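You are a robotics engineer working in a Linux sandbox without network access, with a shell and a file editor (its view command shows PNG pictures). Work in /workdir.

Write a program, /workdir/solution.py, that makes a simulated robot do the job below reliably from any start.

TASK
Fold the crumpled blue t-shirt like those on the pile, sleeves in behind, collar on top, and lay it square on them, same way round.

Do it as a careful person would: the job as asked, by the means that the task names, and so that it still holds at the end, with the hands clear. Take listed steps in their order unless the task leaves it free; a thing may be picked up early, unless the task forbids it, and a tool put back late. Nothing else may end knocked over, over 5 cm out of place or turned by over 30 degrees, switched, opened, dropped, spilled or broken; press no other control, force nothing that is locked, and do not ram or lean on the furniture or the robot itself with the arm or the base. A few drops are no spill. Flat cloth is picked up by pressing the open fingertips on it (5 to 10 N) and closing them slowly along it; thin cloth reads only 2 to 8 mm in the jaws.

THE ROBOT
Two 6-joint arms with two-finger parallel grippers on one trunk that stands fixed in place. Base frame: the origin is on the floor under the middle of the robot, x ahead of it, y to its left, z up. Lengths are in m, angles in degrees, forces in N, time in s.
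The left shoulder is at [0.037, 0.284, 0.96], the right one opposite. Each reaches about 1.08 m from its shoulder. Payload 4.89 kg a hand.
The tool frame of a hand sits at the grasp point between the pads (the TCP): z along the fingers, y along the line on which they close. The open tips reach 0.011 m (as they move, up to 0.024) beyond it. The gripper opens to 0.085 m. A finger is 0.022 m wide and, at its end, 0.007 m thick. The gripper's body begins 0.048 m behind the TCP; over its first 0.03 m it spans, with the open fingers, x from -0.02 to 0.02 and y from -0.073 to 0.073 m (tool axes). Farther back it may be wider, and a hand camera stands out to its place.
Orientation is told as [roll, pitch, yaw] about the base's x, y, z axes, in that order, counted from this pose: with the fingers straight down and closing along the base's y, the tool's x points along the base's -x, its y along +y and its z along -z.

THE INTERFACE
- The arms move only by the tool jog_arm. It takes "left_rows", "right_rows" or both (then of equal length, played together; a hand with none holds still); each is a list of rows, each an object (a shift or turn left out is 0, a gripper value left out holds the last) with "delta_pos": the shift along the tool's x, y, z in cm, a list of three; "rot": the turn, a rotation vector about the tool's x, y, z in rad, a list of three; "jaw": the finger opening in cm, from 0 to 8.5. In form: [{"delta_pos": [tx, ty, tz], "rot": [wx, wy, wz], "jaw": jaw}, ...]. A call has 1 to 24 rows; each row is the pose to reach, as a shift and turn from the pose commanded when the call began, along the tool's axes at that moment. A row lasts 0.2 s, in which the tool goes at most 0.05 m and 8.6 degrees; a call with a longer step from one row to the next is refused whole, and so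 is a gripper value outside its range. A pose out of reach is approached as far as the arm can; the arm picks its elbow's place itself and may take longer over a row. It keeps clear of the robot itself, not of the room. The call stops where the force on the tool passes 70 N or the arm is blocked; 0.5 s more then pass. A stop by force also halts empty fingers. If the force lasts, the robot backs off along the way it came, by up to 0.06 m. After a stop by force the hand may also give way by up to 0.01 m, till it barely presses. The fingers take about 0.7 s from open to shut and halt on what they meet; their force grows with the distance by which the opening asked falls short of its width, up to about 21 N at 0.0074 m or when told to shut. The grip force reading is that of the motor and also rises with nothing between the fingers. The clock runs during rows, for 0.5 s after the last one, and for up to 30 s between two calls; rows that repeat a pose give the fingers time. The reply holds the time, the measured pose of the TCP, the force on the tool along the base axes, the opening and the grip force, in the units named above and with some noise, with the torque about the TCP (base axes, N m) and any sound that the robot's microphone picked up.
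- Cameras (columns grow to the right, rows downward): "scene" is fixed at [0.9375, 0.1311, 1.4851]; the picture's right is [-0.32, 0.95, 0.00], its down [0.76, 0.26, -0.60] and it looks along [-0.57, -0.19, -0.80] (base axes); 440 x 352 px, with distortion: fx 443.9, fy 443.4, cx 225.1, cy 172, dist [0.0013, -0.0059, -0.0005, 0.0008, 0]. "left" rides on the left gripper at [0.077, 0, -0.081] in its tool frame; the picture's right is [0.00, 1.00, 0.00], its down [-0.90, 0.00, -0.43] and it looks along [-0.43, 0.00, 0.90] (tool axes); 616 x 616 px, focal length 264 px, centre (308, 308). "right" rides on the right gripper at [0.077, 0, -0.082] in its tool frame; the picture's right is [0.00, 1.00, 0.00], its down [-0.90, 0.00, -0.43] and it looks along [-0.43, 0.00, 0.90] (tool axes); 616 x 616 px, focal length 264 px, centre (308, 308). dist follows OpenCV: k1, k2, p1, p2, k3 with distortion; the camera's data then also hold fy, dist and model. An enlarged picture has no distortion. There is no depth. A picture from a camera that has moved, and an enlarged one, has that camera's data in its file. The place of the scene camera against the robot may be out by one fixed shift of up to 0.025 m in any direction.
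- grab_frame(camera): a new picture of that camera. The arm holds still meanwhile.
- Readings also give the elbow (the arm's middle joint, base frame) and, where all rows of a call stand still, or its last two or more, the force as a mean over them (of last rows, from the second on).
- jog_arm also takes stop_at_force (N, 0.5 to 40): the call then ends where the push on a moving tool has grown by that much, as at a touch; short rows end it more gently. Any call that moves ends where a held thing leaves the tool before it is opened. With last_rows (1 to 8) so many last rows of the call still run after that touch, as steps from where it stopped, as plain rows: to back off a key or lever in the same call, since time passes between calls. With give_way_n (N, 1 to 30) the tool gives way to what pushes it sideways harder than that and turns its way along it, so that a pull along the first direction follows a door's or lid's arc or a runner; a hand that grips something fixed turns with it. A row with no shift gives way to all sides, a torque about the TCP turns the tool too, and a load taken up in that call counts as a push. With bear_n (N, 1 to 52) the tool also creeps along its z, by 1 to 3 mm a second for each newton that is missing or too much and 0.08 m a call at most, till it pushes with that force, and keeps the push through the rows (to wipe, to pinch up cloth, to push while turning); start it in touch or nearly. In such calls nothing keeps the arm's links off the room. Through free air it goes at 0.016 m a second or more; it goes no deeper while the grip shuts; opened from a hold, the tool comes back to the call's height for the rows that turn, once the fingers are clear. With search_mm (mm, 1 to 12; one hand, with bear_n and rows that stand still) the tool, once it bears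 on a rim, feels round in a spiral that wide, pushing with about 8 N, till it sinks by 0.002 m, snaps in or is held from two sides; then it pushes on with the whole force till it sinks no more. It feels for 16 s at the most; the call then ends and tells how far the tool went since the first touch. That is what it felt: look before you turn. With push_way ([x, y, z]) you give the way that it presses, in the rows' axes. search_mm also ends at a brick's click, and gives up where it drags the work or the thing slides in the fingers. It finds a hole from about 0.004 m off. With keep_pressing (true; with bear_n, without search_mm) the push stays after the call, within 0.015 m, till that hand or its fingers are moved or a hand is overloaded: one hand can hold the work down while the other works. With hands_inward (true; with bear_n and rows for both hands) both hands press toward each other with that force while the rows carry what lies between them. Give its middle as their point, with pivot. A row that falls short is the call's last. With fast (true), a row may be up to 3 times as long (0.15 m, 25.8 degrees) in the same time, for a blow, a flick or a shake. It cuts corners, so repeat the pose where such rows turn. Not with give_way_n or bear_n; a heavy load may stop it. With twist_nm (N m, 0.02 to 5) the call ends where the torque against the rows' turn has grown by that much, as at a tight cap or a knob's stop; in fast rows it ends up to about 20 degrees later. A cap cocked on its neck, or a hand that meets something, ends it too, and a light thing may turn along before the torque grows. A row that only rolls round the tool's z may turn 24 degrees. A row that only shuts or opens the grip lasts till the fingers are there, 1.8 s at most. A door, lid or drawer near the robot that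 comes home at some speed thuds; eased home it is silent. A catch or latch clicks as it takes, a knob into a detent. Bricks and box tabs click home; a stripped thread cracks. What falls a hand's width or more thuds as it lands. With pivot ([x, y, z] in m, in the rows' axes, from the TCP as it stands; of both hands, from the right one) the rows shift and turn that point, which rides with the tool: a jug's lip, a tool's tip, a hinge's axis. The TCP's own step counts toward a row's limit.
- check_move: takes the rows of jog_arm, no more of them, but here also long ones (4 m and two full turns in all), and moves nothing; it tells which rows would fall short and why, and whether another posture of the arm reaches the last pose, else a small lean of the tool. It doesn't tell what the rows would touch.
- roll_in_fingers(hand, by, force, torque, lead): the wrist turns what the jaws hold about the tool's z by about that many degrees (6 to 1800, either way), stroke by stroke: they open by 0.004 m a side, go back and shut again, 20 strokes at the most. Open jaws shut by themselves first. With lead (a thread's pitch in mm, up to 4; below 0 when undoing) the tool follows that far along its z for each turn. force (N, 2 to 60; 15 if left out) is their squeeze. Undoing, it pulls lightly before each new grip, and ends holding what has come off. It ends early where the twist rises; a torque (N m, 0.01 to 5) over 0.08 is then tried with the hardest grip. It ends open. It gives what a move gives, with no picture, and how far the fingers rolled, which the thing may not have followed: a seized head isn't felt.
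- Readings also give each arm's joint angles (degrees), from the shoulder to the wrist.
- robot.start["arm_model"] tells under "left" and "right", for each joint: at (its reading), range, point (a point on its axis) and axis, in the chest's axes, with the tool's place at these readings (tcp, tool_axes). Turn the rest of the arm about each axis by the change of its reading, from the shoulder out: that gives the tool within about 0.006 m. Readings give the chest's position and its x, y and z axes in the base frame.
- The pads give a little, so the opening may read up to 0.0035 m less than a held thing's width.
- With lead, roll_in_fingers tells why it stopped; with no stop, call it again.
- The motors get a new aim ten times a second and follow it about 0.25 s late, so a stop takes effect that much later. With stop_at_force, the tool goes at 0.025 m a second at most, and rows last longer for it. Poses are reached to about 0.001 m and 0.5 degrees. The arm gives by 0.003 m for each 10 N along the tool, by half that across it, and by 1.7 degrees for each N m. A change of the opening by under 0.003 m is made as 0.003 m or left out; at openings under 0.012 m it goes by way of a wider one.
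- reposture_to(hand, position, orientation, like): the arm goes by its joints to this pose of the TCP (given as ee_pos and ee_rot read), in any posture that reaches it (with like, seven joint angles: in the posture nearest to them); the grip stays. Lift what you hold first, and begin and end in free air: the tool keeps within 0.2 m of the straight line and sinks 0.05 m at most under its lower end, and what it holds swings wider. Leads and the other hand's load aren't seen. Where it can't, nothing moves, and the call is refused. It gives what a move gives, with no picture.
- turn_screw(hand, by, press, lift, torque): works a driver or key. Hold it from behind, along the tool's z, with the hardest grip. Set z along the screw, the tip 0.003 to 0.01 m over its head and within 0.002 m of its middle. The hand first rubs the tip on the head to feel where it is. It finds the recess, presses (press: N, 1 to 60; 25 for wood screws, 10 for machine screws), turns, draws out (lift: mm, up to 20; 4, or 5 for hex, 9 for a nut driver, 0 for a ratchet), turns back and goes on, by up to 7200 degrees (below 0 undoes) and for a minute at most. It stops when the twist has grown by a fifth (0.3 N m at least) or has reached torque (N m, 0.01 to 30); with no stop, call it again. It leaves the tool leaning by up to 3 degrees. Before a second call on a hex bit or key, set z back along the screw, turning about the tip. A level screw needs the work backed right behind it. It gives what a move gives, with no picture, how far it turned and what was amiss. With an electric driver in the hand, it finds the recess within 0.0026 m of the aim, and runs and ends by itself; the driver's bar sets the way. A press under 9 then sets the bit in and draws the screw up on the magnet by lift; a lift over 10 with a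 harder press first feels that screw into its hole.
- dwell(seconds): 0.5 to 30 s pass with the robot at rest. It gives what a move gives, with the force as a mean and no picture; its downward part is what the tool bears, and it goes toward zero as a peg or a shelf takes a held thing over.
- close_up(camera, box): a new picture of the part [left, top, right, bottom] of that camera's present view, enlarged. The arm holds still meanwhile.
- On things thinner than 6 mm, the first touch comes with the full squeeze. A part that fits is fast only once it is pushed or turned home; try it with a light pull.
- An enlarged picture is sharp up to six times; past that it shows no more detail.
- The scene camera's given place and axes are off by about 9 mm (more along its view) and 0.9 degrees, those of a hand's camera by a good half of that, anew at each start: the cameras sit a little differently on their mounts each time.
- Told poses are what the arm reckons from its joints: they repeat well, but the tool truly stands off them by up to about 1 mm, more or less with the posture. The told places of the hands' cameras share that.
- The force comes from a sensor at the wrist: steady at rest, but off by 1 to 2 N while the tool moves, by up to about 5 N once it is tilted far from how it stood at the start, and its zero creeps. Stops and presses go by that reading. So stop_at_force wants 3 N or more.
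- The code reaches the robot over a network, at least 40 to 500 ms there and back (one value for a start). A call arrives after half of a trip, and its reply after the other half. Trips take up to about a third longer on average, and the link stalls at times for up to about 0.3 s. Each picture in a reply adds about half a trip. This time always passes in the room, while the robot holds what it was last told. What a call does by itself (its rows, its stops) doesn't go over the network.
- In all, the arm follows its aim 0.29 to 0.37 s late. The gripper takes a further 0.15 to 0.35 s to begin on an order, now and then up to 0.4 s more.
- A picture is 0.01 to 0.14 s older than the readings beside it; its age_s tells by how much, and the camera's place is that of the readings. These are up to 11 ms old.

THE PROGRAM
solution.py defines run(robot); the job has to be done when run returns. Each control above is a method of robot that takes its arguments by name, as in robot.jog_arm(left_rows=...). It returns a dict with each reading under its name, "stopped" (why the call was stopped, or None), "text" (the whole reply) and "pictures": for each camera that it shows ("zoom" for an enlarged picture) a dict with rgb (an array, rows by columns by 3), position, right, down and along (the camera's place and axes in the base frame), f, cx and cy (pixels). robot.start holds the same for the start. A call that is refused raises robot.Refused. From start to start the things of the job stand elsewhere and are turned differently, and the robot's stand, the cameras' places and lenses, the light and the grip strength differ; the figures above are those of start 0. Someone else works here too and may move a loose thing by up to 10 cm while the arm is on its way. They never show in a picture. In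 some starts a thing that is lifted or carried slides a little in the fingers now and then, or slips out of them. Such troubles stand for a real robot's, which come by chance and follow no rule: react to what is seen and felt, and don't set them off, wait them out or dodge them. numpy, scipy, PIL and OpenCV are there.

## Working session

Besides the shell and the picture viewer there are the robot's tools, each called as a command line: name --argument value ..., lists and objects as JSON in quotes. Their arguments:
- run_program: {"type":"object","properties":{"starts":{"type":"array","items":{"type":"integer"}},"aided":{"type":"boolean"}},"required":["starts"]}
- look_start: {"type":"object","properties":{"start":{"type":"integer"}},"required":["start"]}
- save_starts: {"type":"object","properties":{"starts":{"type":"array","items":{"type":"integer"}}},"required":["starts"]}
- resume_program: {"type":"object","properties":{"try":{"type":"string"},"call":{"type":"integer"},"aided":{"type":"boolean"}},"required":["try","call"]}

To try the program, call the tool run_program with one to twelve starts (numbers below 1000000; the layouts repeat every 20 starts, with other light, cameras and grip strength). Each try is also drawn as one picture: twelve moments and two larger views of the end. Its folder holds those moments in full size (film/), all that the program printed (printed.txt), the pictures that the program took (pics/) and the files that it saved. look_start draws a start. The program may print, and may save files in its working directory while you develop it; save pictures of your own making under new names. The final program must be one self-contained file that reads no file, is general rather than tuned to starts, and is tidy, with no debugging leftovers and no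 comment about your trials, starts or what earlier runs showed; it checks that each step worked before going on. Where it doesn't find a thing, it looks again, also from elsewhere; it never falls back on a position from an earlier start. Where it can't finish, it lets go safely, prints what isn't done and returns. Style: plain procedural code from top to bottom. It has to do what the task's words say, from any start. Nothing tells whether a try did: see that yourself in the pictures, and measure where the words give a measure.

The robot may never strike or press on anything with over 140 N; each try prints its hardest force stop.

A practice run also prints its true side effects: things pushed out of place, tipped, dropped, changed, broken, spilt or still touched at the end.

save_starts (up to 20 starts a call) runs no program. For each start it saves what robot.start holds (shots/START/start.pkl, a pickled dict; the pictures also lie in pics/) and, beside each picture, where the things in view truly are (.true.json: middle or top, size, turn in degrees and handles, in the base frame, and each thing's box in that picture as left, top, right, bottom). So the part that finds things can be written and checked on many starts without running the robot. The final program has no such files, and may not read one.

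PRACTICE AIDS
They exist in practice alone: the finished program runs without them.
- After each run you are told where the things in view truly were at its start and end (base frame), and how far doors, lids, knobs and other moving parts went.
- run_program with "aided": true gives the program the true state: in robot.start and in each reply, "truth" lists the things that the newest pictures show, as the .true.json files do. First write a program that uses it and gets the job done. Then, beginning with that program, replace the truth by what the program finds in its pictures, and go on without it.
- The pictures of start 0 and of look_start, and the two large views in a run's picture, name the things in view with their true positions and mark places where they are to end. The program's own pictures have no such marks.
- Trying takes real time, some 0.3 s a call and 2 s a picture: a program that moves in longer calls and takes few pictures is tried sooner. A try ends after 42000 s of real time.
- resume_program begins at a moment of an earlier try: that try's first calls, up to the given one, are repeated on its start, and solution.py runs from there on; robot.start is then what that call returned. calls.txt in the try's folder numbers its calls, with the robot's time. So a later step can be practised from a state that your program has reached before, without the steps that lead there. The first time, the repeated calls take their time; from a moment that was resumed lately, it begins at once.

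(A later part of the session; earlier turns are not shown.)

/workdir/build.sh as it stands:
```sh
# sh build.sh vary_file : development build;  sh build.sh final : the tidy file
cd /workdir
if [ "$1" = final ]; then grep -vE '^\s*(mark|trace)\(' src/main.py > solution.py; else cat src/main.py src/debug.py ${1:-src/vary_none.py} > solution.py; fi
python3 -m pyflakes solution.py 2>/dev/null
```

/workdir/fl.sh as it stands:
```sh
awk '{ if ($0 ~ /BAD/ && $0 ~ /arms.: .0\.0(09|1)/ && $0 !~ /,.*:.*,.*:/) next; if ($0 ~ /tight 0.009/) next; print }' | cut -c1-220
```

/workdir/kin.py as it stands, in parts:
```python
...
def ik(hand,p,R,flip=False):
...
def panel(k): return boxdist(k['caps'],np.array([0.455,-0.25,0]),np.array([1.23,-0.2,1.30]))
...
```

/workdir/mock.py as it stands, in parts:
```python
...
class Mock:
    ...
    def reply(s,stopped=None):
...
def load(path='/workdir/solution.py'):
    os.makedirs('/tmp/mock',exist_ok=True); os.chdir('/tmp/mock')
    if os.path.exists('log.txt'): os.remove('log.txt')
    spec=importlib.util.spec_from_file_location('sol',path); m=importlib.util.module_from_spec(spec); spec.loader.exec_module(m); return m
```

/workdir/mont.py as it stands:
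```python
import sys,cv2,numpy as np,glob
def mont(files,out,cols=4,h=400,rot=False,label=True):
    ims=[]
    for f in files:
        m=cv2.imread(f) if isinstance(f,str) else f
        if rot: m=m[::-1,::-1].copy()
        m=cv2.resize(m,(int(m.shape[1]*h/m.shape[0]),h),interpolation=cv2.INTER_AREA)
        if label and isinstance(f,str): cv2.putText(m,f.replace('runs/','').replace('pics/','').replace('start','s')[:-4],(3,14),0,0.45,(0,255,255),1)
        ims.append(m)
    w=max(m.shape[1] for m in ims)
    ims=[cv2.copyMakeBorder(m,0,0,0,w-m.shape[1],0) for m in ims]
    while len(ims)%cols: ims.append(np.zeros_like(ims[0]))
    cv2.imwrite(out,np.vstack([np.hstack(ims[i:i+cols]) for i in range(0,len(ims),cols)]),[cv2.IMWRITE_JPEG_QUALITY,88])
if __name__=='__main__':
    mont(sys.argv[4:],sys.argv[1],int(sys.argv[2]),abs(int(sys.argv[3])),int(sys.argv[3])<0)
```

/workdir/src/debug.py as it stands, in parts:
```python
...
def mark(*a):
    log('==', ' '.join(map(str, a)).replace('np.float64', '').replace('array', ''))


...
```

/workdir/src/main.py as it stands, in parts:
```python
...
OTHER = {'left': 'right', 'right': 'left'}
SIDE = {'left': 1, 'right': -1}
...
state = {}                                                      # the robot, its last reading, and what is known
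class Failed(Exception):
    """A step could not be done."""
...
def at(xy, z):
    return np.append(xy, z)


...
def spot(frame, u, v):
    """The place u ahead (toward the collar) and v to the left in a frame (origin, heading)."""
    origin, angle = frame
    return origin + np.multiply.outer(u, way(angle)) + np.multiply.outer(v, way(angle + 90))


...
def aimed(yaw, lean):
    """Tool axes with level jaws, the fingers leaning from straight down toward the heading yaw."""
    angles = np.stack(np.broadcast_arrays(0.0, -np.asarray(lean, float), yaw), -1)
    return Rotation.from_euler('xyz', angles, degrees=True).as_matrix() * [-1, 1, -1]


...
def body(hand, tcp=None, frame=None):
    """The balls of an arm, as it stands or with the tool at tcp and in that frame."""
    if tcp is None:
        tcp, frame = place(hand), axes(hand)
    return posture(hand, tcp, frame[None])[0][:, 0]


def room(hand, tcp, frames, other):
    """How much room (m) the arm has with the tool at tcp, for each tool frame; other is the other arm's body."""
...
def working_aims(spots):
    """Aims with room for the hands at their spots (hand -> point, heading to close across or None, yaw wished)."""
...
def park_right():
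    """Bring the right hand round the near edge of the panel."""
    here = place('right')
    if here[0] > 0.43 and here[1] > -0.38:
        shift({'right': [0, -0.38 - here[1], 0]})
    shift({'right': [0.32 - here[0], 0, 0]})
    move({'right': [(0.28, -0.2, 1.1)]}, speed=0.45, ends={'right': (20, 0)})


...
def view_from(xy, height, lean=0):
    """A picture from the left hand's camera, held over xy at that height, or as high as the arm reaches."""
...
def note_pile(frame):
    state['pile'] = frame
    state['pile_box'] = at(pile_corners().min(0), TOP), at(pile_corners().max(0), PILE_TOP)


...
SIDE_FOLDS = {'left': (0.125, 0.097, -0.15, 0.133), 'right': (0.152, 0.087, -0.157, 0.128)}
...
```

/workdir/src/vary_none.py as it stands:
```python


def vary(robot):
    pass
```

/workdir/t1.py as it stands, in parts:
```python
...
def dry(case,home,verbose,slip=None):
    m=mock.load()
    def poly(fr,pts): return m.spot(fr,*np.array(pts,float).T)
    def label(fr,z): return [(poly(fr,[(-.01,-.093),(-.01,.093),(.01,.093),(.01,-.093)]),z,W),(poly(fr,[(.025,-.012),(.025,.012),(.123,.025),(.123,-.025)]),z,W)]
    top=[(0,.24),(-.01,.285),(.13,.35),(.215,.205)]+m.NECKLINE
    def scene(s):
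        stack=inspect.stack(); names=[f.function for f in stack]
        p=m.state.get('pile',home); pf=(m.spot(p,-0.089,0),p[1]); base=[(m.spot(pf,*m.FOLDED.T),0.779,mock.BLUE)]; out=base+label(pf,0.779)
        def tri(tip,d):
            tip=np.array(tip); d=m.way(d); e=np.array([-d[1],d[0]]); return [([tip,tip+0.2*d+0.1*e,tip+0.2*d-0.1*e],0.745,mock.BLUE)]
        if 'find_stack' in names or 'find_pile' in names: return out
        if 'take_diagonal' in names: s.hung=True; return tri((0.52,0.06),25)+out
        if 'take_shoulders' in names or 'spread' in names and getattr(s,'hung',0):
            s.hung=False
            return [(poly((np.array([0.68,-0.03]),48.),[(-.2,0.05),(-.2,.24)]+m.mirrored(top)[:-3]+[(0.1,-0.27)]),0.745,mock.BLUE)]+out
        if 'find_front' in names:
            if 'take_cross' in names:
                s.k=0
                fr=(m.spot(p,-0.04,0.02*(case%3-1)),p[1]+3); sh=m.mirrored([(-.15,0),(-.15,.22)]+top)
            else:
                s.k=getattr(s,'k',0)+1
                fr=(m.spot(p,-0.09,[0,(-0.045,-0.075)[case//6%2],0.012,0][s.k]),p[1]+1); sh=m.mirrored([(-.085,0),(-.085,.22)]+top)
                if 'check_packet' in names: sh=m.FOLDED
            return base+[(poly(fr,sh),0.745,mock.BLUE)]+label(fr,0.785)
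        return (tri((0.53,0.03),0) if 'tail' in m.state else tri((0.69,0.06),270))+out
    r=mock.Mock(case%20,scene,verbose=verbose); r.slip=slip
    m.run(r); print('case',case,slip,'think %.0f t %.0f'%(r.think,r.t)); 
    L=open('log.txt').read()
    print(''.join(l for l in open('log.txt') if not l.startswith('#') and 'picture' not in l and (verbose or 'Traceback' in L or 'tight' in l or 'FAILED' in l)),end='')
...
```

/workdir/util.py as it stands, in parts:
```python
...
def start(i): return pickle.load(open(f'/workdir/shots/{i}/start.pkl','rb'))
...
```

```bash
cd /workdir && cat t20.py; nproc
```

```text
import mock, numpy as np, itertools
m=mock.load(); st=m.state
r=mock.Mock(0,None,False); st.update(robot=r,reading=r.reply(),holding=set())
def test(pile,name,far,line,NEAR=-0.172):
    m.note_pile(pile); side=m.SIDE[name]; edge=m.SIDE_FOLDS[name][2]
    stations={'left':far,'right':NEAR+0.014}
    def least(spots):
        try: a=m.working_aims(spots)
        except m.Failed: return -1,None
        b={h:m.body(h,spots[h][0],m.aimed(*a[h])) for h in a}
        return min(m.room(h,spots[h][0],m.aimed(*a[h])[None],b[m.OTHER[h]])[0] for h in a),a
    g,a=least({h:(m.at(m.spot(pile,u,line),m.PILE_TOP+0.025),pile[1],0) for h,u in stations.items()})
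    if a is None: return [g]
    out=[g]
    for inward,z in ((0.22+0.02*side,0.18),(0,0.011)):
        out.append(least({h:(m.at(m.spot(pile,u+0.006,side*(edge-inward)),m.PILE_TOP+z)+m.TIP*m.UP,pile[1],a[h][0]) for h,u in stations.items()})[0])
    return out
for name,far,line in (('right',0.095,-0.122),('right',0.105,-0.122),('left',0.105,0.085),('left',0.105,0.122)):
    print(name,far,line)
    for x in (0.59,0.6,0.612,0.634):
        print(' x',x,*[' '.join('%3d'%(1000*max(v,-.099)) for v in test((np.array([x,y]),a),name,far,line))+' |' for y in (0.308,0.33,0.352) for a in (-2,6)])
2
```

```bash
cd /workdir && cat > t20.py <<'EOF'
import mock, numpy as np, itertools
m=mock.load(); st=m.state
r=mock.Mock(0,None,False); st.update(robot=r,reading=r.reply(),holding=set())
def test(pile,name,line,ahead):
    m.note_pile(pile); side=m.SIDE[name]; _,far,near,edge=m.SIDE_FOLDS[name]
    stations={'left':far,'right':near}
    def least(spots):
        try: a=m.working_aims(spots)
        except m.Failed: return -1,None
        b={h:m.body(h,spots[h][0],m.aimed(*a[h])) for h in a}
        return min(m.room(h,spots[h][0],m.aimed(*a[h])[None],b[m.OTHER[h]])[0] for h in a),a
    g,a=least({h:(m.at(m.spot(pile,u,line),m.PILE_TOP+0.025),pile[1],0) for h,u in stations.items()})
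    if a is None: return [g]
    out=[g]
    for inward,z in ((0.22+0.02*side,0.18),(0,0.011)):
        out.append(least({h:(m.at(m.spot(pile,u+ahead,side*(edge-inward)),m.PILE_TOP+z)+m.TIP*m.UP,pile[1],a[h][0]) for h,u in stations.items()})[0])
    return out
for name,line,ahead in (('right',-0.122,-0.006),('right',-0.122,0.018),('left',0.085,-0.006),('left',0.122,0.018)):
    print(name,line,ahead)
    for x in (0.59,0.6,0.612,0.634):
        print(' x %.3f'%x,*[' '.join('%3d'%(1000*max(v,-.099)) for v in test((np.array([x,y]),a),name,line,ahead))+' |' for y in (0.308,0.33,0.352) for a in (-2,6)])
EOF
python3 -W ignore t20.py; for s in 0 1 2 3 4 5 6 7 10 11; do grep -E "^== (pile|push)" runs/017_start$s/log.txt | sed -E 's/== //; s/[()\[]//g; s/\]//g' | tr '\n' ';' | cut -c1-420; echo; done
```

```text
right -0.122 -0.006
 x 0.590  20  31  20 |  23  42  24 |  19  31  19 |  22  33  23 |  19  30  19 |  21  35  21 |
 x 0.600  20  35  20 |  23  44  24 |  19  35  19 |  22  37  23 |  19  33  19 |  21  39  21 |
 x 0.612  20  33  20 |  23  44  24 |  19  40  19 |  22  39  22 |  19  32  19 |  21  40  21 |
 x 0.634  20  41  20 |  23  41  24 |  19  32  19 |  22  40  22 |  19  42  19 |  21  38  21 |
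right -0.122 0.018
 x 0.590  20  34  20 |  23  43  24 |  19  41  19 |  22  38  22 |  19  33  19 |  21  39  21 |
 x 0.600  20  38  20 |  23  44  23 |  19  36  19 |  22  39  22 |  19  38  19 |  21  40  21 |
 x 0.612  20  43  20 |  23  44  23 |  19  34  19 |  22  39  22 |  19  43  19 |  21  36  21 |
 x 0.634  20  45  20 |  23  40  23 |  19  43  19 |  22  40  22 |  19  46  19 |  21  37  21 |
left 0.085 -0.006
 x 0.590  44  55  37 |  22  26  45 |  43  46  38 |  46  24  49 |  53  44  43 |  44  65  42 |
 x 0.600  48  53  49 |  52  25  44 |  51  45  48 |  45  24  49 |  54  43  39 |  43  65  44 |
 x 0.612  50  52  44 |  50  25  48 |  45  44  46 |  48  66  44 |  50  42  35 |  45  65  36 |
 x 0.634  50  49  42 |  48  25  50 |  51  41  57 |  51  65  42 |  48  39  53 |  52  60  44 |
left 0.122 0.018
 x 0.590  53  52  44 |  46  25  47 |  42  44  47 |  48  66  51 |  37  42  35 |  47  65  38 |
 x 0.600  49  51  51 |  45  25  50 |  42  42  40 |  48  66  45 |  57  41  52 |  51  62  46 |
 x 0.612  41  49  43 |  44  25  49 |  64  41  57 |  50  64  54 |  49  40  53 |  50  59  38 |
 x 0.634  45  46  56 |  52  62  56 |  49  45  40 |  55  57  64 |  38  48  37 |  59  52  48 |
pile 0.684, 0.555, 2.0, 0.004;pile 0.681, 0.556, 0.9, 0.0041;push 1 -0.225 0.8 271.   0. 0.028;pile 0.688, 0.336, 3.1, 0.0041;push 0 -0.076 -1.1 363.   0. 0.028;pile 0.599, 0.333, 2.4, 0.0042;push 0 0.106 -0.3 2. 0. 0.02;push 1 0.22 0.3 271. -20. 0.024;

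pile 0.697, 0.589, 10.2, 0.0038;pile 0.697, 0.589, 10.2, 0.0038;push 1 -0.24 -5.4 280.   0. 0.028;pile 0.731, 0.346, 5.7, 0.0038;push 0 -0.12 -3.6 366.   0. 0.028;pile 0.611, 0.338, 1.8, 0.0039;push 0 0.093 2.6 1. 0. 0.028;push 1 0.251 7.4 273. -20. 0.024;push 0 0.024 -0.4 11. 20. 0.024;

pile 0.696, 0.59 , -1.9, 0.0034;pile 0.696, 0.59 , -2.1, 0.0035;push 1 -0.263 3.2 268.   0. 0.028;pile 0.696, 0.329, 2.3, 0.0035;push 0 -0.084 -0.3 362.   0. 0.028;pile 0.608, 0.324, 3.1, 0.0035;push 0 0.107 -1.5 3. 0. 0.028;push 1 0.258 -4.5 272. -20. 0.024;

pile 0.69, 0.57, 2.3, 0.0034;pile 0.69 , 0.572, 2.1, 0.0034;push 1 -0.239 -0.1 272.   0. 0.028;pile 0.701, 0.333, 3.6, 0.0033;push 0 -0.089 -1.6 364.   0. 0.028;pile 0.602, 0.327, 2.3, 0.003;push 0 0.113 -0.1 2. 0. 0.023;push 1 0.234 -1.1 273. -20. 0.024;

pile 0.697, 0.546, -2.7, 0.0034;pile 0.697, 0.545, -2.4, 0.0035;push 1 -0.219 3.3 268.   0. 0.028;pile 0.7  , 0.332, 2.4, 0.0035;push 0 -0.088 -0.4 362.   0. 0.028;pile 0.607, 0.327, 3.0, 0.0031;push 0 0.095 -1.6  3. 10. 0.014;push 1 0.208 -5.5 273. -20. 0.024;

pile 0.69 , 0.603, 15.0, 0.0033;pile 0.689, 0.603, 14.8, 0.0033;push 1 -0.244 -8.1 285.   0. 0.028;pile 0.739, 0.364, 8.6, 0.0032;push 0 -0.131 -5.9 369.   0. 0.028;pile 0.599, 0.349, 3.5, 0.0031;push 0 0.099 3.4 3. 0. 0.028;push 1 0.247 7.3 277. -20. 0.024;push 0 0.038 -0.7 16. 20. 0.019;

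pile 0.698, 0.564, 5.4, 0.0035;pile 0.697, 0.564, 5.3, 0.0036;push 1 -0.225 -2.3 275.   0. 0.028;pile 0.719, 0.344, 4.5, 0.0035;push 0 -0.107 -2.3 364.   0. 0.028;pile 0.607, 0.334, 3.1, 0.0031;push 0 0.104 0.9 2. 0. 0.028;push 1 0.224 2.1 273. -20. 0.024;

pile 0.689, 0.555, 3.7, 0.0064;pile 0.688, 0.555, 3.3, 0.0065;push 1 -0.22 -1.0 273.   0. 0.028;pile 0.7  , 0.333, 4.4, 0.0064;push 0 -0.088 -2.3 364.   0. 0.028;pile 0.599, 0.319, 4.4, 0.0066;push 0 0.106 -0.2 4. 0. 0.028;push 1 0.221 -3.3 277. -20. 0.024;

pile 0.692, 0.532, -0.9, 0.0033;pile 0.692, 0.532, -0.9, 0.0034;push 1 -0.203 2.1 269.   0. 0.028;pile 0.695, 0.331, 2.7, 0.0048;push 0 -0.083 -0.7 363.   0. 0.028;pile 0.604, 0.325, 3.0, 0.0046;

pile 0.698, 0.572, 4.2, 0.0037;pile 0.696, 0.572, 4.4, 0.0037;push 1 -0.235 -1.6 274.   0. 0.028;pile 0.712, 0.338, 3.8, 0.0045;push 0 -0.1 -1.8 364.   0. 0.028;pile 0.605, 0.33 , 2.5, 0.0041;push 0 0.104 1.0 1. 0. 0.028;push 1 0.246 3.3 271. -20. 0.024;
```

save_starts --starts '[24,25,26,27,28,29,30,31,32,33,34,35]'

```text
shots/24: start.pkl, pics/000_scene.true.json, pics/000_right.true.json, pics/000_left.true.json
shots/25: start.pkl, pics/000_scene.true.json, pics/000_right.true.json, pics/000_left.true.json
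shots/26: start.pkl, pics/000_scene.true.json, pics/000_right.true.json, pics/000_left.true.json
shots/27: start.pkl, pics/000_scene.true.json, pics/000_right.true.json, pics/000_left.true.json
shots/28: start.pkl, pics/000_scene.true.json, pics/000_right.true.json, pics/000_left.true.json
shots/29: start.pkl, pics/000_scene.true.json, pics/000_right.true.json, pics/000_left.true.json
shots/30: start.pkl, pics/000_scene.true.json, pics/000_right.true.json, pics/000_left.true.json
shots/31: start.pkl, pics/000_scene.true.json, pics/000_right.true.json, pics/000_left.true.json
shots/32: start.pkl, pics/000_scene.true.json, pics/000_right.true.json, pics/000_left.true.json
shots/33: start.pkl, pics/000_scene.true.json, pics/000_right.true.json, pics/000_left.true.json
shots/34: start.pkl, pics/000_scene.true.json, pics/000_right.true.json, pics/000_left.true.json
shots/35: start.pkl, pics/000_scene.true.json, pics/000_right.true.json, pics/000_left.true.json
```

```bash
cd /workdir && python3 - <<'EOF'
import pickle,json
xs=[]
for s in range(24,36):
    d=pickle.load(open(f'shots/{s}/start.pkl','rb'))
    t=json.load(open(f'shots/{s}/pics/000_scene.true.json'))
    t=t if isinstance(t,list) else t.get('things')
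    print(s,d['left_ee_pos'],d['right_ee_pos'],[(x['name'][:6],x['centre']) for x in t])
    xs.append(d['left_ee_pos'][0])
print(xs)
EOF
```

```text
24 [0.5176, 0.2149, 1.1087] [0.5114, -0.3396, 1.1015] [('blue w', [0.759, -0.069, 0.779])]
25 [0.5357, 0.1649, 1.0638] [0.5385, -0.3544, 1.0994] [('blue w', [0.759, -0.069, 0.779])]
26 [0.6098, 0.2517, 1.0965] [0.5394, -0.2985, 1.0231] [('blue w', [0.759, -0.069, 0.779])]
27 [0.5356, 0.1642, 1.0837] [0.6435, -0.3104, 1.0771] [('blue w', [0.759, -0.069, 0.779])]
28 [0.6554, 0.1413, 1.0136] [0.4373, -0.183, 1.0947] [('blue w', [0.759, -0.07, 0.779]), ('folded', [0.694, 0.512, 0.769])]
29 [0.6622, 0.184, 1.0216] [0.3475, -0.1725, 1.112] [('blue w', [0.759, -0.069, 0.779])]
30 [0.581, 0.2302, 1.0909] [0.6543, -0.2972, 1.0519] [('blue w', [0.759, -0.069, 0.779])]
31 [0.5441, 0.1337, 1.0832] [0.348, -0.1718, 1.1157] [('blue w', [0.759, -0.069, 0.779])]
32 [0.5377, 0.1586, 1.0382] [0.5837, -0.3417, 1.0861] [('blue w', [0.759, -0.069, 0.779])]
33 [0.6091, 0.2066, 1.0122] [0.5712, -0.3019, 1.0122] [('blue w', [0.759, -0.069, 0.779])]
34 [0.5995, 0.1718, 1.0526] [0.6711, -0.2956, 1.085] [('blue w', [0.759, -0.07, 0.779])]
35 [0.5273, 0.1892, 1.0528] [0.6447, -0.3893, 1.0496] [('blue w', [0.759, -0.069, 0.779])]
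[0.5176, 0.5357, 0.6098, 0.5356, 0.6554, 0.6622, 0.581, 0.5441, 0.5377, 0.6091, 0.5995, 0.5273]
```

```bash
cd /workdir && cat > t27.py <<'EOF'
import mock,numpy as np,glob,kin
m=mock.load()
for d in sorted(glob.glob('/workdir/shots/*'),key=lambda d:int(d.split('/')[-1])):
    i=int(d.split('/')[-1])
    r=mock.Mock(i,lambda s:[],verbose=False); m.state.clear(); m.state.update(robot=r,reading=r.start,holding=set())
    print(i,r.p['right'],'panel at start %.3f'%kin.panel(kin.ik('right',r.p['right'],r.R['right'])))
    m.park_right(); m.view_from((0.72,0.55),1.22)
EOF
python3 -W ignore t27.py; grep -n "def panel" -A8 kin.py
```

```text
0 [ 0.4132 -0.2331  1.0573] panel at start -0.028
1 t=2 3 r[ 0.32 -0.23  1.06](0,0) BAD {'right panel': (0.003, 0)}
1 [ 0.6964 -0.3328  1.0585] panel at start 0.008
2 [ 0.5095 -0.3167  1.1036] panel at start -0.008
3 [ 0.3569 -0.1526  1.084 ] panel at start 0.050
4 [ 0.3492 -0.1686  1.1022] panel at start 0.054
5 [ 0.6836 -0.4192  1.0339] panel at start 0.094
6 [ 0.5187 -0.3199  1.0723] panel at start -0.005
7 [ 0.5353 -0.3255  1.0421] panel at start 0.001
8 [ 0.6701 -0.2954  1.1062] panel at start -0.025
1 t=2 3 r[ 0.67 -0.38  1.11](0,0) BAD {'right panel': (-0.001, 0)}
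9 [ 0.6518 -0.3551  1.1128] panel at start 0.030
10 [ 0.4176 -0.2242  1.0484] panel at start -0.033
1 t=2 3 r[ 0.32 -0.22  1.05](0,0) BAD {'right panel': (-0.0, 0)}
11 [ 0.6362 -0.3278  1.0683] panel at start 0.003
12 [ 0.3516 -0.1641  1.0343] panel at start 0.044
13 [ 0.5167 -0.3407  1.0175] panel at start 0.016
14 [ 0.5458 -0.3651  1.0229] panel at start 0.040
15 [ 0.6671 -0.3172  1.023 ] panel at start -0.008
16 [ 0.5479 -0.3557  1.0347] panel at start 0.031
17 [ 0.6497 -0.3119  1.0382] panel at start -0.013
18 [ 0.5975 -0.3427  1.0157] panel at start 0.018
19 [ 0.645  -0.4028  1.1175] panel at start 0.078
24 [ 0.5114 -0.3396  1.1015] panel at start 0.015
25 [ 0.5385 -0.3544  1.0994] panel at start 0.029
26 [ 0.5394 -0.2985  1.0231] panel at start -0.025
1 t=2 3 r[ 0.54 -0.38  1.02](0,0) BAD {'right panel': (0.001, 0)}
27 [ 0.6435 -0.3104  1.0771] panel at start -0.015
28 [ 0.4373 -0.183   1.0947] panel at start -0.021
1 t=2 5 r[ 0.44 -0.38  1.09](0,0) BAD {'right panel': (-0.028, 0)}
29 [ 0.3475 -0.1725  1.112 ] panel at start 0.059
30 [ 0.6543 -0.2972  1.0519] panel at start -0.025
1 t=2 3 r[ 0.65 -0.38  1.05](0,0) BAD {'right panel': (-0.0, 0)}
31 [ 0.348  -0.1718  1.1157] panel at start 0.061
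32 [ 0.5837 -0.3417  1.0861] panel at start 0.017
33 [ 0.5712 -0.3019  1.0122] panel at start -0.023
34 [ 0.6711 -0.2956  1.085 ] panel at start -0.025
1 t=2 3 r[ 0.67 -0.38  1.08](0,0) BAD {'right panel': (-0.001, 0)}
35 [ 0.6447 -0.3893  1.0496] panel at start 0.064
36:def panel(k): return boxdist(k['caps'],np.array([0.455,-0.25,0]),np.array([1.23,-0.2,1.30]))
37-def table(k): return boxdist(k['caps'][:-1],np.array([0.41,-0.2,0.70]),np.array([1.21,1.0,0.74]))
38-def armdist(k1,k2):
39-    t=np.linspace(0,1,15)[:,None]; best=9
40-    for a,b,r in k1['caps']:
41-        for c,d,q in k2['caps']:
42-            best=min(best,np.linalg.norm((a+t*(b-a))[:,None]-(c+t*(d-c))[None],axis=2).min()-r-q)
43-    return best
```

```bash
cd /workdir && python3 mont.py v/a.jpg 3 420 shots/28/pics/000_scene.png shots/28/pics/000_right.png shots/28/pics/000_left.png
```

```text
(no output)
```

View /workdir/v/a.jpg

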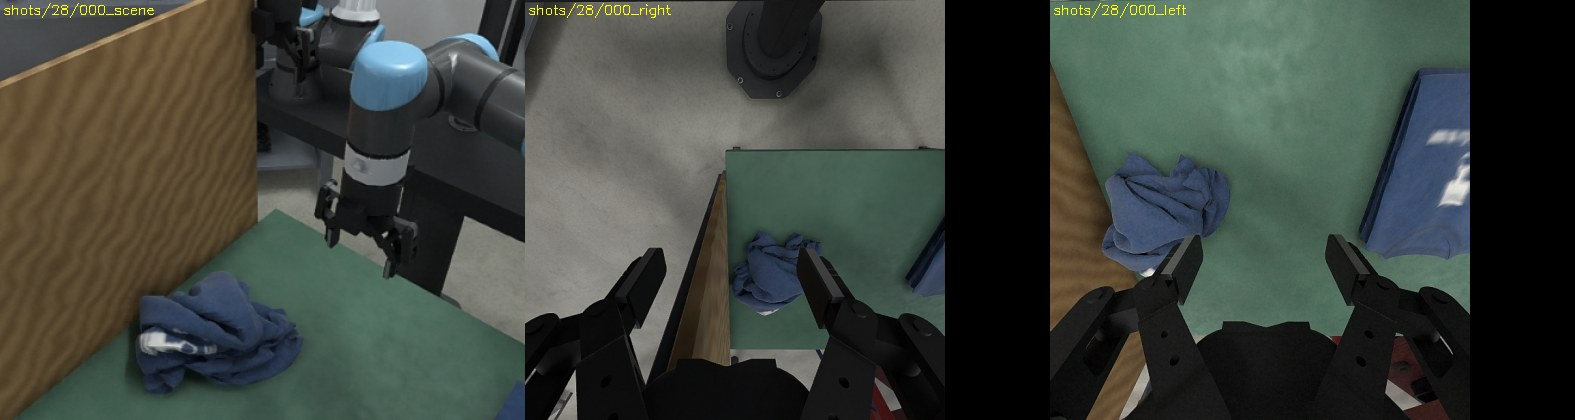

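```bash
cd /workdir && sed -i "s/    if here\[0\] > 0.43 and here\[1\] > -0.38:/    if here[0] > 0.43 and -0.38 < here[1] < -0.25:/" src/main.py && cat > src/vary018.py <<'EOF'


def vary(robot):
    global CUT, park_right, jog
    import inspect
    ys = np.array([[0.5176, 0.2149], [0.5357, 0.1649], [0.6098, 0.2517], [0.5356, 0.1642], [0.6554, 0.1413], [0.6622, 0.184], [0.581, 0.2302], [0.5441, 0.1337],
                   [0.5377, 0.1586], [0.6091, 0.2066], [0.5995, 0.1718], [0.5273, 0.1892]])
    k = int(np.linalg.norm(ys - robot.start['left_ee_pos'][:2], axis=1).argmin())
    CUT = 460
    if k < 7:
        return
    mark('variant', k)
    if k < 10:
        old = park_right

        def park_right():
            old()
            state['tail'] = [200, 10, 270][k - 7]
        return
    where, nth, hand = [('lay_diagonal', 3, 'left'), ('lay_front', 2, 'right')][k - 10]
    plain, count = jog, [0]

    def jog(rows, **options):
        out = plain(rows, **options)
        if where in [f.function for f in inspect.stack()] and count[0] < nth:
            count[0] += 1
            if count[0] == nth:
                plain({hand: [{'jaw': 3}]})
                state['holding'].discard(hand)
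                raise Failed('forced slip')
        return out
EOF
sh build.sh src/vary018.py; sed -i 's/mock.Mock(case%20,/mock.Mock(case,/' t1.py; python3 -W ignore t1.py 0 24 28 29 31 33 34 35 | sh fl.sh
```

```text
The shirt lies folded on the pile.
case 24 None think 13 t 268
1 t=2 3 r[ 0.32 -0.18  1.09](0,0) BAD {'right panel': (0.007, 0)}
The shirt lies folded on the pile.
case 28 None think 13 t 289
The shirt lies folded on the pile.
case 29 None think 13 t 269
The shirt lies folded on the pile.
case 31 None think 13 t 291
The shirt lies folded on the pile.
case 33 None think 13 t 268
1 t=2 3 r[ 0.67 -0.38  1.08](0,0) BAD {'right panel': (-0.001, 0)}
Attempt 1 fell short: forced slip.
The shirt lies folded on the pile.
case 34 None think 14 t 306
== FAILED forced slip
Attempt 1 fell short: forced slip.
The shirt lies folded on the pile.
case 35 None think 20 t 434
== FAILED forced slip
```

run_program --starts '[24,25,26,27,28,29,30,31,32,33,34,35]' --aided true

```text
start 24: the program ran to its end; ended at 351 s after 134 calls; force stops 0; side effects: none; picture: runs/019_start24/film.png
truly, at the start (base frame, m): blue work t-shirt middle [0.759, -0.069, 0.779], its own corners (two of the hem, then the upper outer ends) [[0.64, -0.013, 0.742], [0.715, -0.046, 0.742], [0.74, -0.135, 0.741], [0.692, 0.059, 0.741]], the middle of its top edge [0.879, -0.091, 0.742], 14% lying open
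truly, at the end (base frame, m): blue work t-shirt middle [0.675, 0.542, 0.793], its own corners (two of the hem, then the upper outer ends) [[0.795, 0.68, 0.79], [0.721, 0.541, 0.79], [0.745, 0.524, 0.78], [0.745, 0.547, 0.793]], the middle of its top edge [0.866, 0.51, 0.791], 30% lying open
truly, parts that move: crane pump handle turns from 0 (shut) to 40 (open) degrees: -0 at the start, -0 to -0 on the way, -0 at the end
The shirt lies folded on the pile.

start 25: the program ran to its end; ended at 340 s after 123 calls; force stops 0; side effects: none; picture: runs/019_start25/film.png
truly, at the start (base frame, m): blue work t-shirt middle [0.759, -0.069, 0.779], its own corners (two of the hem, then the upper outer ends) [[0.64, -0.013, 0.742], [0.715, -0.046, 0.742], [0.74, -0.135, 0.741], [0.692, 0.059, 0.741]], the middle of its top edge [0.879, -0.091, 0.742], 14% lying open
truly, at the end (base frame, m): blue work t-shirt middle [0.652, 0.577, 0.794], its own corners (two of the hem, then the upper outer ends) [[0.763, 0.666, 0.784], [0.673, 0.45, 0.78], [0.685, 0.519, 0.798], [0.739, 0.57, 0.791]], the middle of its top edge [0.856, 0.597, 0.781], 30% lying open
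The shirt lies folded on the pile.

start 26: the program ran to its end; ended at 361 s after 131 calls; force stops 0; side effects: none; picture: runs/019_start26/film.png
truly, at the start (base frame, m): blue work t-shirt middle [0.759, -0.069, 0.779], its own corners (two of the hem, then the upper outer ends) [[0.64, -0.013, 0.742], [0.715, -0.046, 0.742], [0.74, -0.135, 0.741], [0.692, 0.059, 0.741]], the middle of its top edge [0.879, -0.091, 0.742], 14% lying open
truly, at the end (base frame, m): blue work t-shirt middle [0.684, 0.569, 0.79], its own corners (two of the hem, then the upper outer ends) [[0.821, 0.659, 0.781], [0.818, 0.563, 0.781], [0.719, 0.579, 0.788], [0.724, 0.556, 0.787]], the middle of its top edge [0.867, 0.577, 0.781], 30% lying open
truly, parts that move: crane pump handle turns from 0 (shut) to 40 (open) degrees: -0 at the start, -0 to -0 on the way, -0 at the end
The shirt lies folded on the pile.

start 27: the program ran to its end; ended at 324 s after 122 calls; force stops 0; side effects: none; picture: runs/019_start27/film.png
truly, at the start (base frame, m): blue work t-shirt middle [0.759, -0.069, 0.779], its own corners (two of the hem, then the upper outer ends) [[0.64, -0.013, 0.742], [0.715, -0.046, 0.742], [0.74, -0.135, 0.741], [0.692, 0.059, 0.741]], the middle of its top edge [0.879, -0.091, 0.742], 14% lying open
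truly, at the end (base frame, m): blue work t-shirt middle [0.657, 0.551, 0.792], its own corners (two of the hem, then the upper outer ends) [[0.766, 0.651, 0.788], [0.651, 0.517, 0.786], [0.72, 0.507, 0.78], [0.718, 0.53, 0.784]], the middle of its top edge [0.873, 0.555, 0.781], 32% lying open
truly, parts that move: crane pump handle turns from 0 (shut) to 40 (open) degrees: -0 at the start, -0 to -0 on the way, -0 at the end
The shirt lies folded on the pile.

start 28: the program ran to its end; ended at 353 s after 129 calls; force stops 0; side effects: none; picture: runs/019_start28/film.png
truly, at the start (base frame, m): blue work t-shirt middle [0.759, -0.07, 0.779], its own corners (two of the hem, then the upper outer ends) [[0.64, -0.013, 0.742], [0.715, -0.046, 0.742], [0.74, -0.136, 0.741], [0.692, 0.059, 0.741]], the middle of its top edge [0.879, -0.091, 0.742], 14% lying open; folded work t-shirt middle [0.694, 0.512, 0.769], turned -91.0 degrees
truly, at the end (base frame, m): blue work t-shirt middle [0.69, 0.511, 0.792], its own corners (two of the hem, then the upper outer ends) [[0.833, 0.573, 0.781], [0.798, 0.48, 0.781], [0.735, 0.486, 0.78], [0.729, 0.528, 0.793]], the middle of its top edge [0.874, 0.511, 0.781], 29% lying open
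The shirt lies folded on the pile.

start 29: the program ran to its end; ended at 326 s after 129 calls; force stops 0; side effects: none; picture: runs/019_start29/film.png
truly, at the start (base frame, m): blue work t-shirt middle [0.759, -0.069, 0.779], its own corners (two of the hem, then the upper outer ends) [[0.64, -0.013, 0.742], [0.715, -0.046, 0.742], [0.74, -0.135, 0.741], [0.692, 0.059, 0.741]], the middle of its top edge [0.879, -0.091, 0.742], 14% lying open
truly, at the end (base frame, m): blue work t-shirt middle [0.666, 0.562, 0.793], its own corners (two of the hem, then the upper outer ends) [[0.813, 0.645, 0.781], [0.755, 0.547, 0.78], [0.72, 0.545, 0.792], [0.697, 0.563, 0.804]], the middle of its top edge [0.838, 0.575, 0.785], 28% lying open
The shirt lies folded on the pile.

start 30: the program ran to its end; ended at 338 s after 125 calls; force stops 0; side effects: none; picture: runs/019_start30/film.png
truly, at the start (base frame, m): blue work t-shirt middle [0.759, -0.069, 0.779], its own corners (two of the hem, then the upper outer ends) [[0.64, -0.013, 0.742], [0.715, -0.046, 0.742], [0.74, -0.135, 0.741], [0.692, 0.059, 0.741]], the middle of its top edge [0.879, -0.091, 0.742], 14% lying open
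truly, at the end (base frame, m): blue work t-shirt middle [0.671, 0.541, 0.792], its own corners (two of the hem, then the upper outer ends) [[0.8, 0.648, 0.785], [0.752, 0.566, 0.798], [0.724, 0.546, 0.78], [0.723, 0.572, 0.796]], the middle of its top edge [0.864, 0.529, 0.781], 30% lying open
truly, parts that move: crane pump handle turns from 0 (shut) to 40 (open) degrees: -0 at the start, -0 to -0 on the way, -0 at the end
The shirt lies folded on the pile.

start 31: the program ran to its end; ended at 388 s after 152 calls; force stops 0; side effects: none; picture: runs/019_start31/film.png
truly, at the start (base frame, m): blue work t-shirt middle [0.759, -0.069, 0.779], its own corners (two of the hem, then the upper outer ends) [[0.64, -0.013, 0.742], [0.715, -0.046, 0.742], [0.74, -0.135, 0.741], [0.692, 0.059, 0.741]], the middle of its top edge [0.879, -0.091, 0.742], 14% lying open
truly, at the end (base frame, m): blue work t-shirt middle [0.683, 0.566, 0.79], its own corners (two of the hem, then the upper outer ends) [[0.821, 0.627, 0.781], [0.813, 0.537, 0.781], [0.721, 0.583, 0.784], [0.74, 0.539, 0.78]], the middle of its top edge [0.86, 0.584, 0.781], 30% lying open
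truly, parts that move: crane pump handle turns from 0 (shut) to 40 (open) degrees: -0 at the start, -0 to -0 on the way, -0 at the end
The shirt lies folded on the pile.

start 32: the program ran to its end; ended at 461 s after 170 calls; force stops 0; side effects: clean tees was pushed out of place; clean tees was pushed out of place; work tee is still touched; picture: runs/019_start32/film.png
truly, at the start (base frame, m): blue work t-shirt middle [0.759, -0.069, 0.779], its own corners (two of the hem, then the upper outer ends) [[0.64, -0.013, 0.742], [0.715, -0.046, 0.742], [0.74, -0.135, 0.741], [0.692, 0.059, 0.741]], the middle of its top edge [0.879, -0.091, 0.742], 14% lying open
truly, at the end (base frame, m): blue work t-shirt middle [0.584, 0.306, 0.777], its own corners (two of the hem, then the upper outer ends) [[0.707, 0.382, 0.785], [0.692, 0.139, 0.742], [0.663, 0.054, 0.75], [0.671, 0.3, 0.787]], the middle of its top edge [0.778, 0.339, 0.781], 40% lying open; folded work t-shirt middle [0.684, 0.301, 0.769], turned -89.0 degrees; folded work t-shirt middle [0.609, 0.326, 0.749], turned -89.0 degrees
cut

start 33: the program ran to its end; ended at 461 s after 179 calls; force stops 0; side effects: none; picture: runs/019_start33/film.png
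truly, at the start (base frame, m): blue work t-shirt middle [0.759, -0.069, 0.779], its own corners (two of the hem, then the upper outer ends) [[0.64, -0.013, 0.742], [0.715, -0.046, 0.742], [0.74, -0.135, 0.741], [0.692, 0.059, 0.741]], the middle of its top edge [0.879, -0.091, 0.742], 14% lying open
truly, at the end (base frame, m): blue work t-shirt middle [0.617, 0.016, 0.737], its own corners (two of the hem, then the upper outer ends) [[0.355, -0.025, 0.538], [0.549, 0.177, 0.748], [0.963, -0.062, 0.769], [0.462, 0.284, 0.743]], the middle of its top edge [0.819, 0.154, 0.742], 52% lying open; folded work t-shirt middle [0.689, 0.579, 0.749], turned -85.0 degrees; folded work t-shirt middle [0.697, 0.579, 0.769], turned -83.0 degrees
truly, parts that move: crane pump handle turns from 0 (shut) to 40 (open) degrees: -0 at the start, -0 to -0 on the way, -0 at the end
cut

start 34: the program ran to its end; ended at 462 s after 176 calls; force stops 0; side effects: clean tees was pushed out of place; work tee is still touched; picture: runs/019_start34/film.png
truly, at the start (base frame, m): blue work t-shirt middle [0.759, -0.07, 0.779], its own corners (two of the hem, then the upper outer ends) [[0.64, -0.013, 0.742], [0.715, -0.046, 0.742], [0.74, -0.136, 0.741], [0.692, 0.059, 0.741]], the middle of its top edge [0.879, -0.091, 0.742], 14% lying open
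truly, at the end (base frame, m): blue work t-shirt middle [0.587, 0.321, 0.793], its own corners (two of the hem, then the upper outer ends) [[0.686, 0.334, 0.785], [0.681, 0.277, 0.794], [0.688, 0.259, 0.787], [0.638, 0.312, 0.78]], the middle of its top edge [0.794, 0.351, 0.782], 31% lying open; folded work t-shirt middle [0.607, 0.327, 0.769], turned -88.0 degrees; folded work t-shirt middle [0.609, 0.328, 0.749], turned -89.0 degrees
truly, parts that move: crane pump handle turns from 0 (shut) to 40 (open) degrees: -0 at the start, -0 to -0 on the way, -0 at the end
Attempt 1 fell short: forced slip.
cut

start 35: the program ran to its end; ended at 460 s after 172 calls; force stops 0; side effects: none; picture: runs/019_start35/film.png
truly, at the start (base frame, m): blue work t-shirt middle [0.759, -0.069, 0.779], its own corners (two of the hem, then the upper outer ends) [[0.64, -0.013, 0.742], [0.715, -0.046, 0.742], [0.74, -0.135, 0.741], [0.692, 0.059, 0.741]], the middle of its top edge [0.879, -0.091, 0.742], 14% lying open
truly, at the end (base frame, m): blue work t-shirt middle [0.661, 0.002, 0.745], its own corners (two of the hem, then the upper outer ends) [[0.58, 0.245, 0.752], [0.889, 0.045, 0.744], [0.886, 0.176, 0.743], [0.399, -0.046, 0.649]], the middle of its top edge [0.521, 0.106, 0.753], 46% lying open
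truly, parts that move: crane pump handle turns from 0 (shut) to 40 (open) degrees: -0 at the start, -0 to -0 on the way, -0 at the end
Attempt 1 fell short: forced slip.
cut
```

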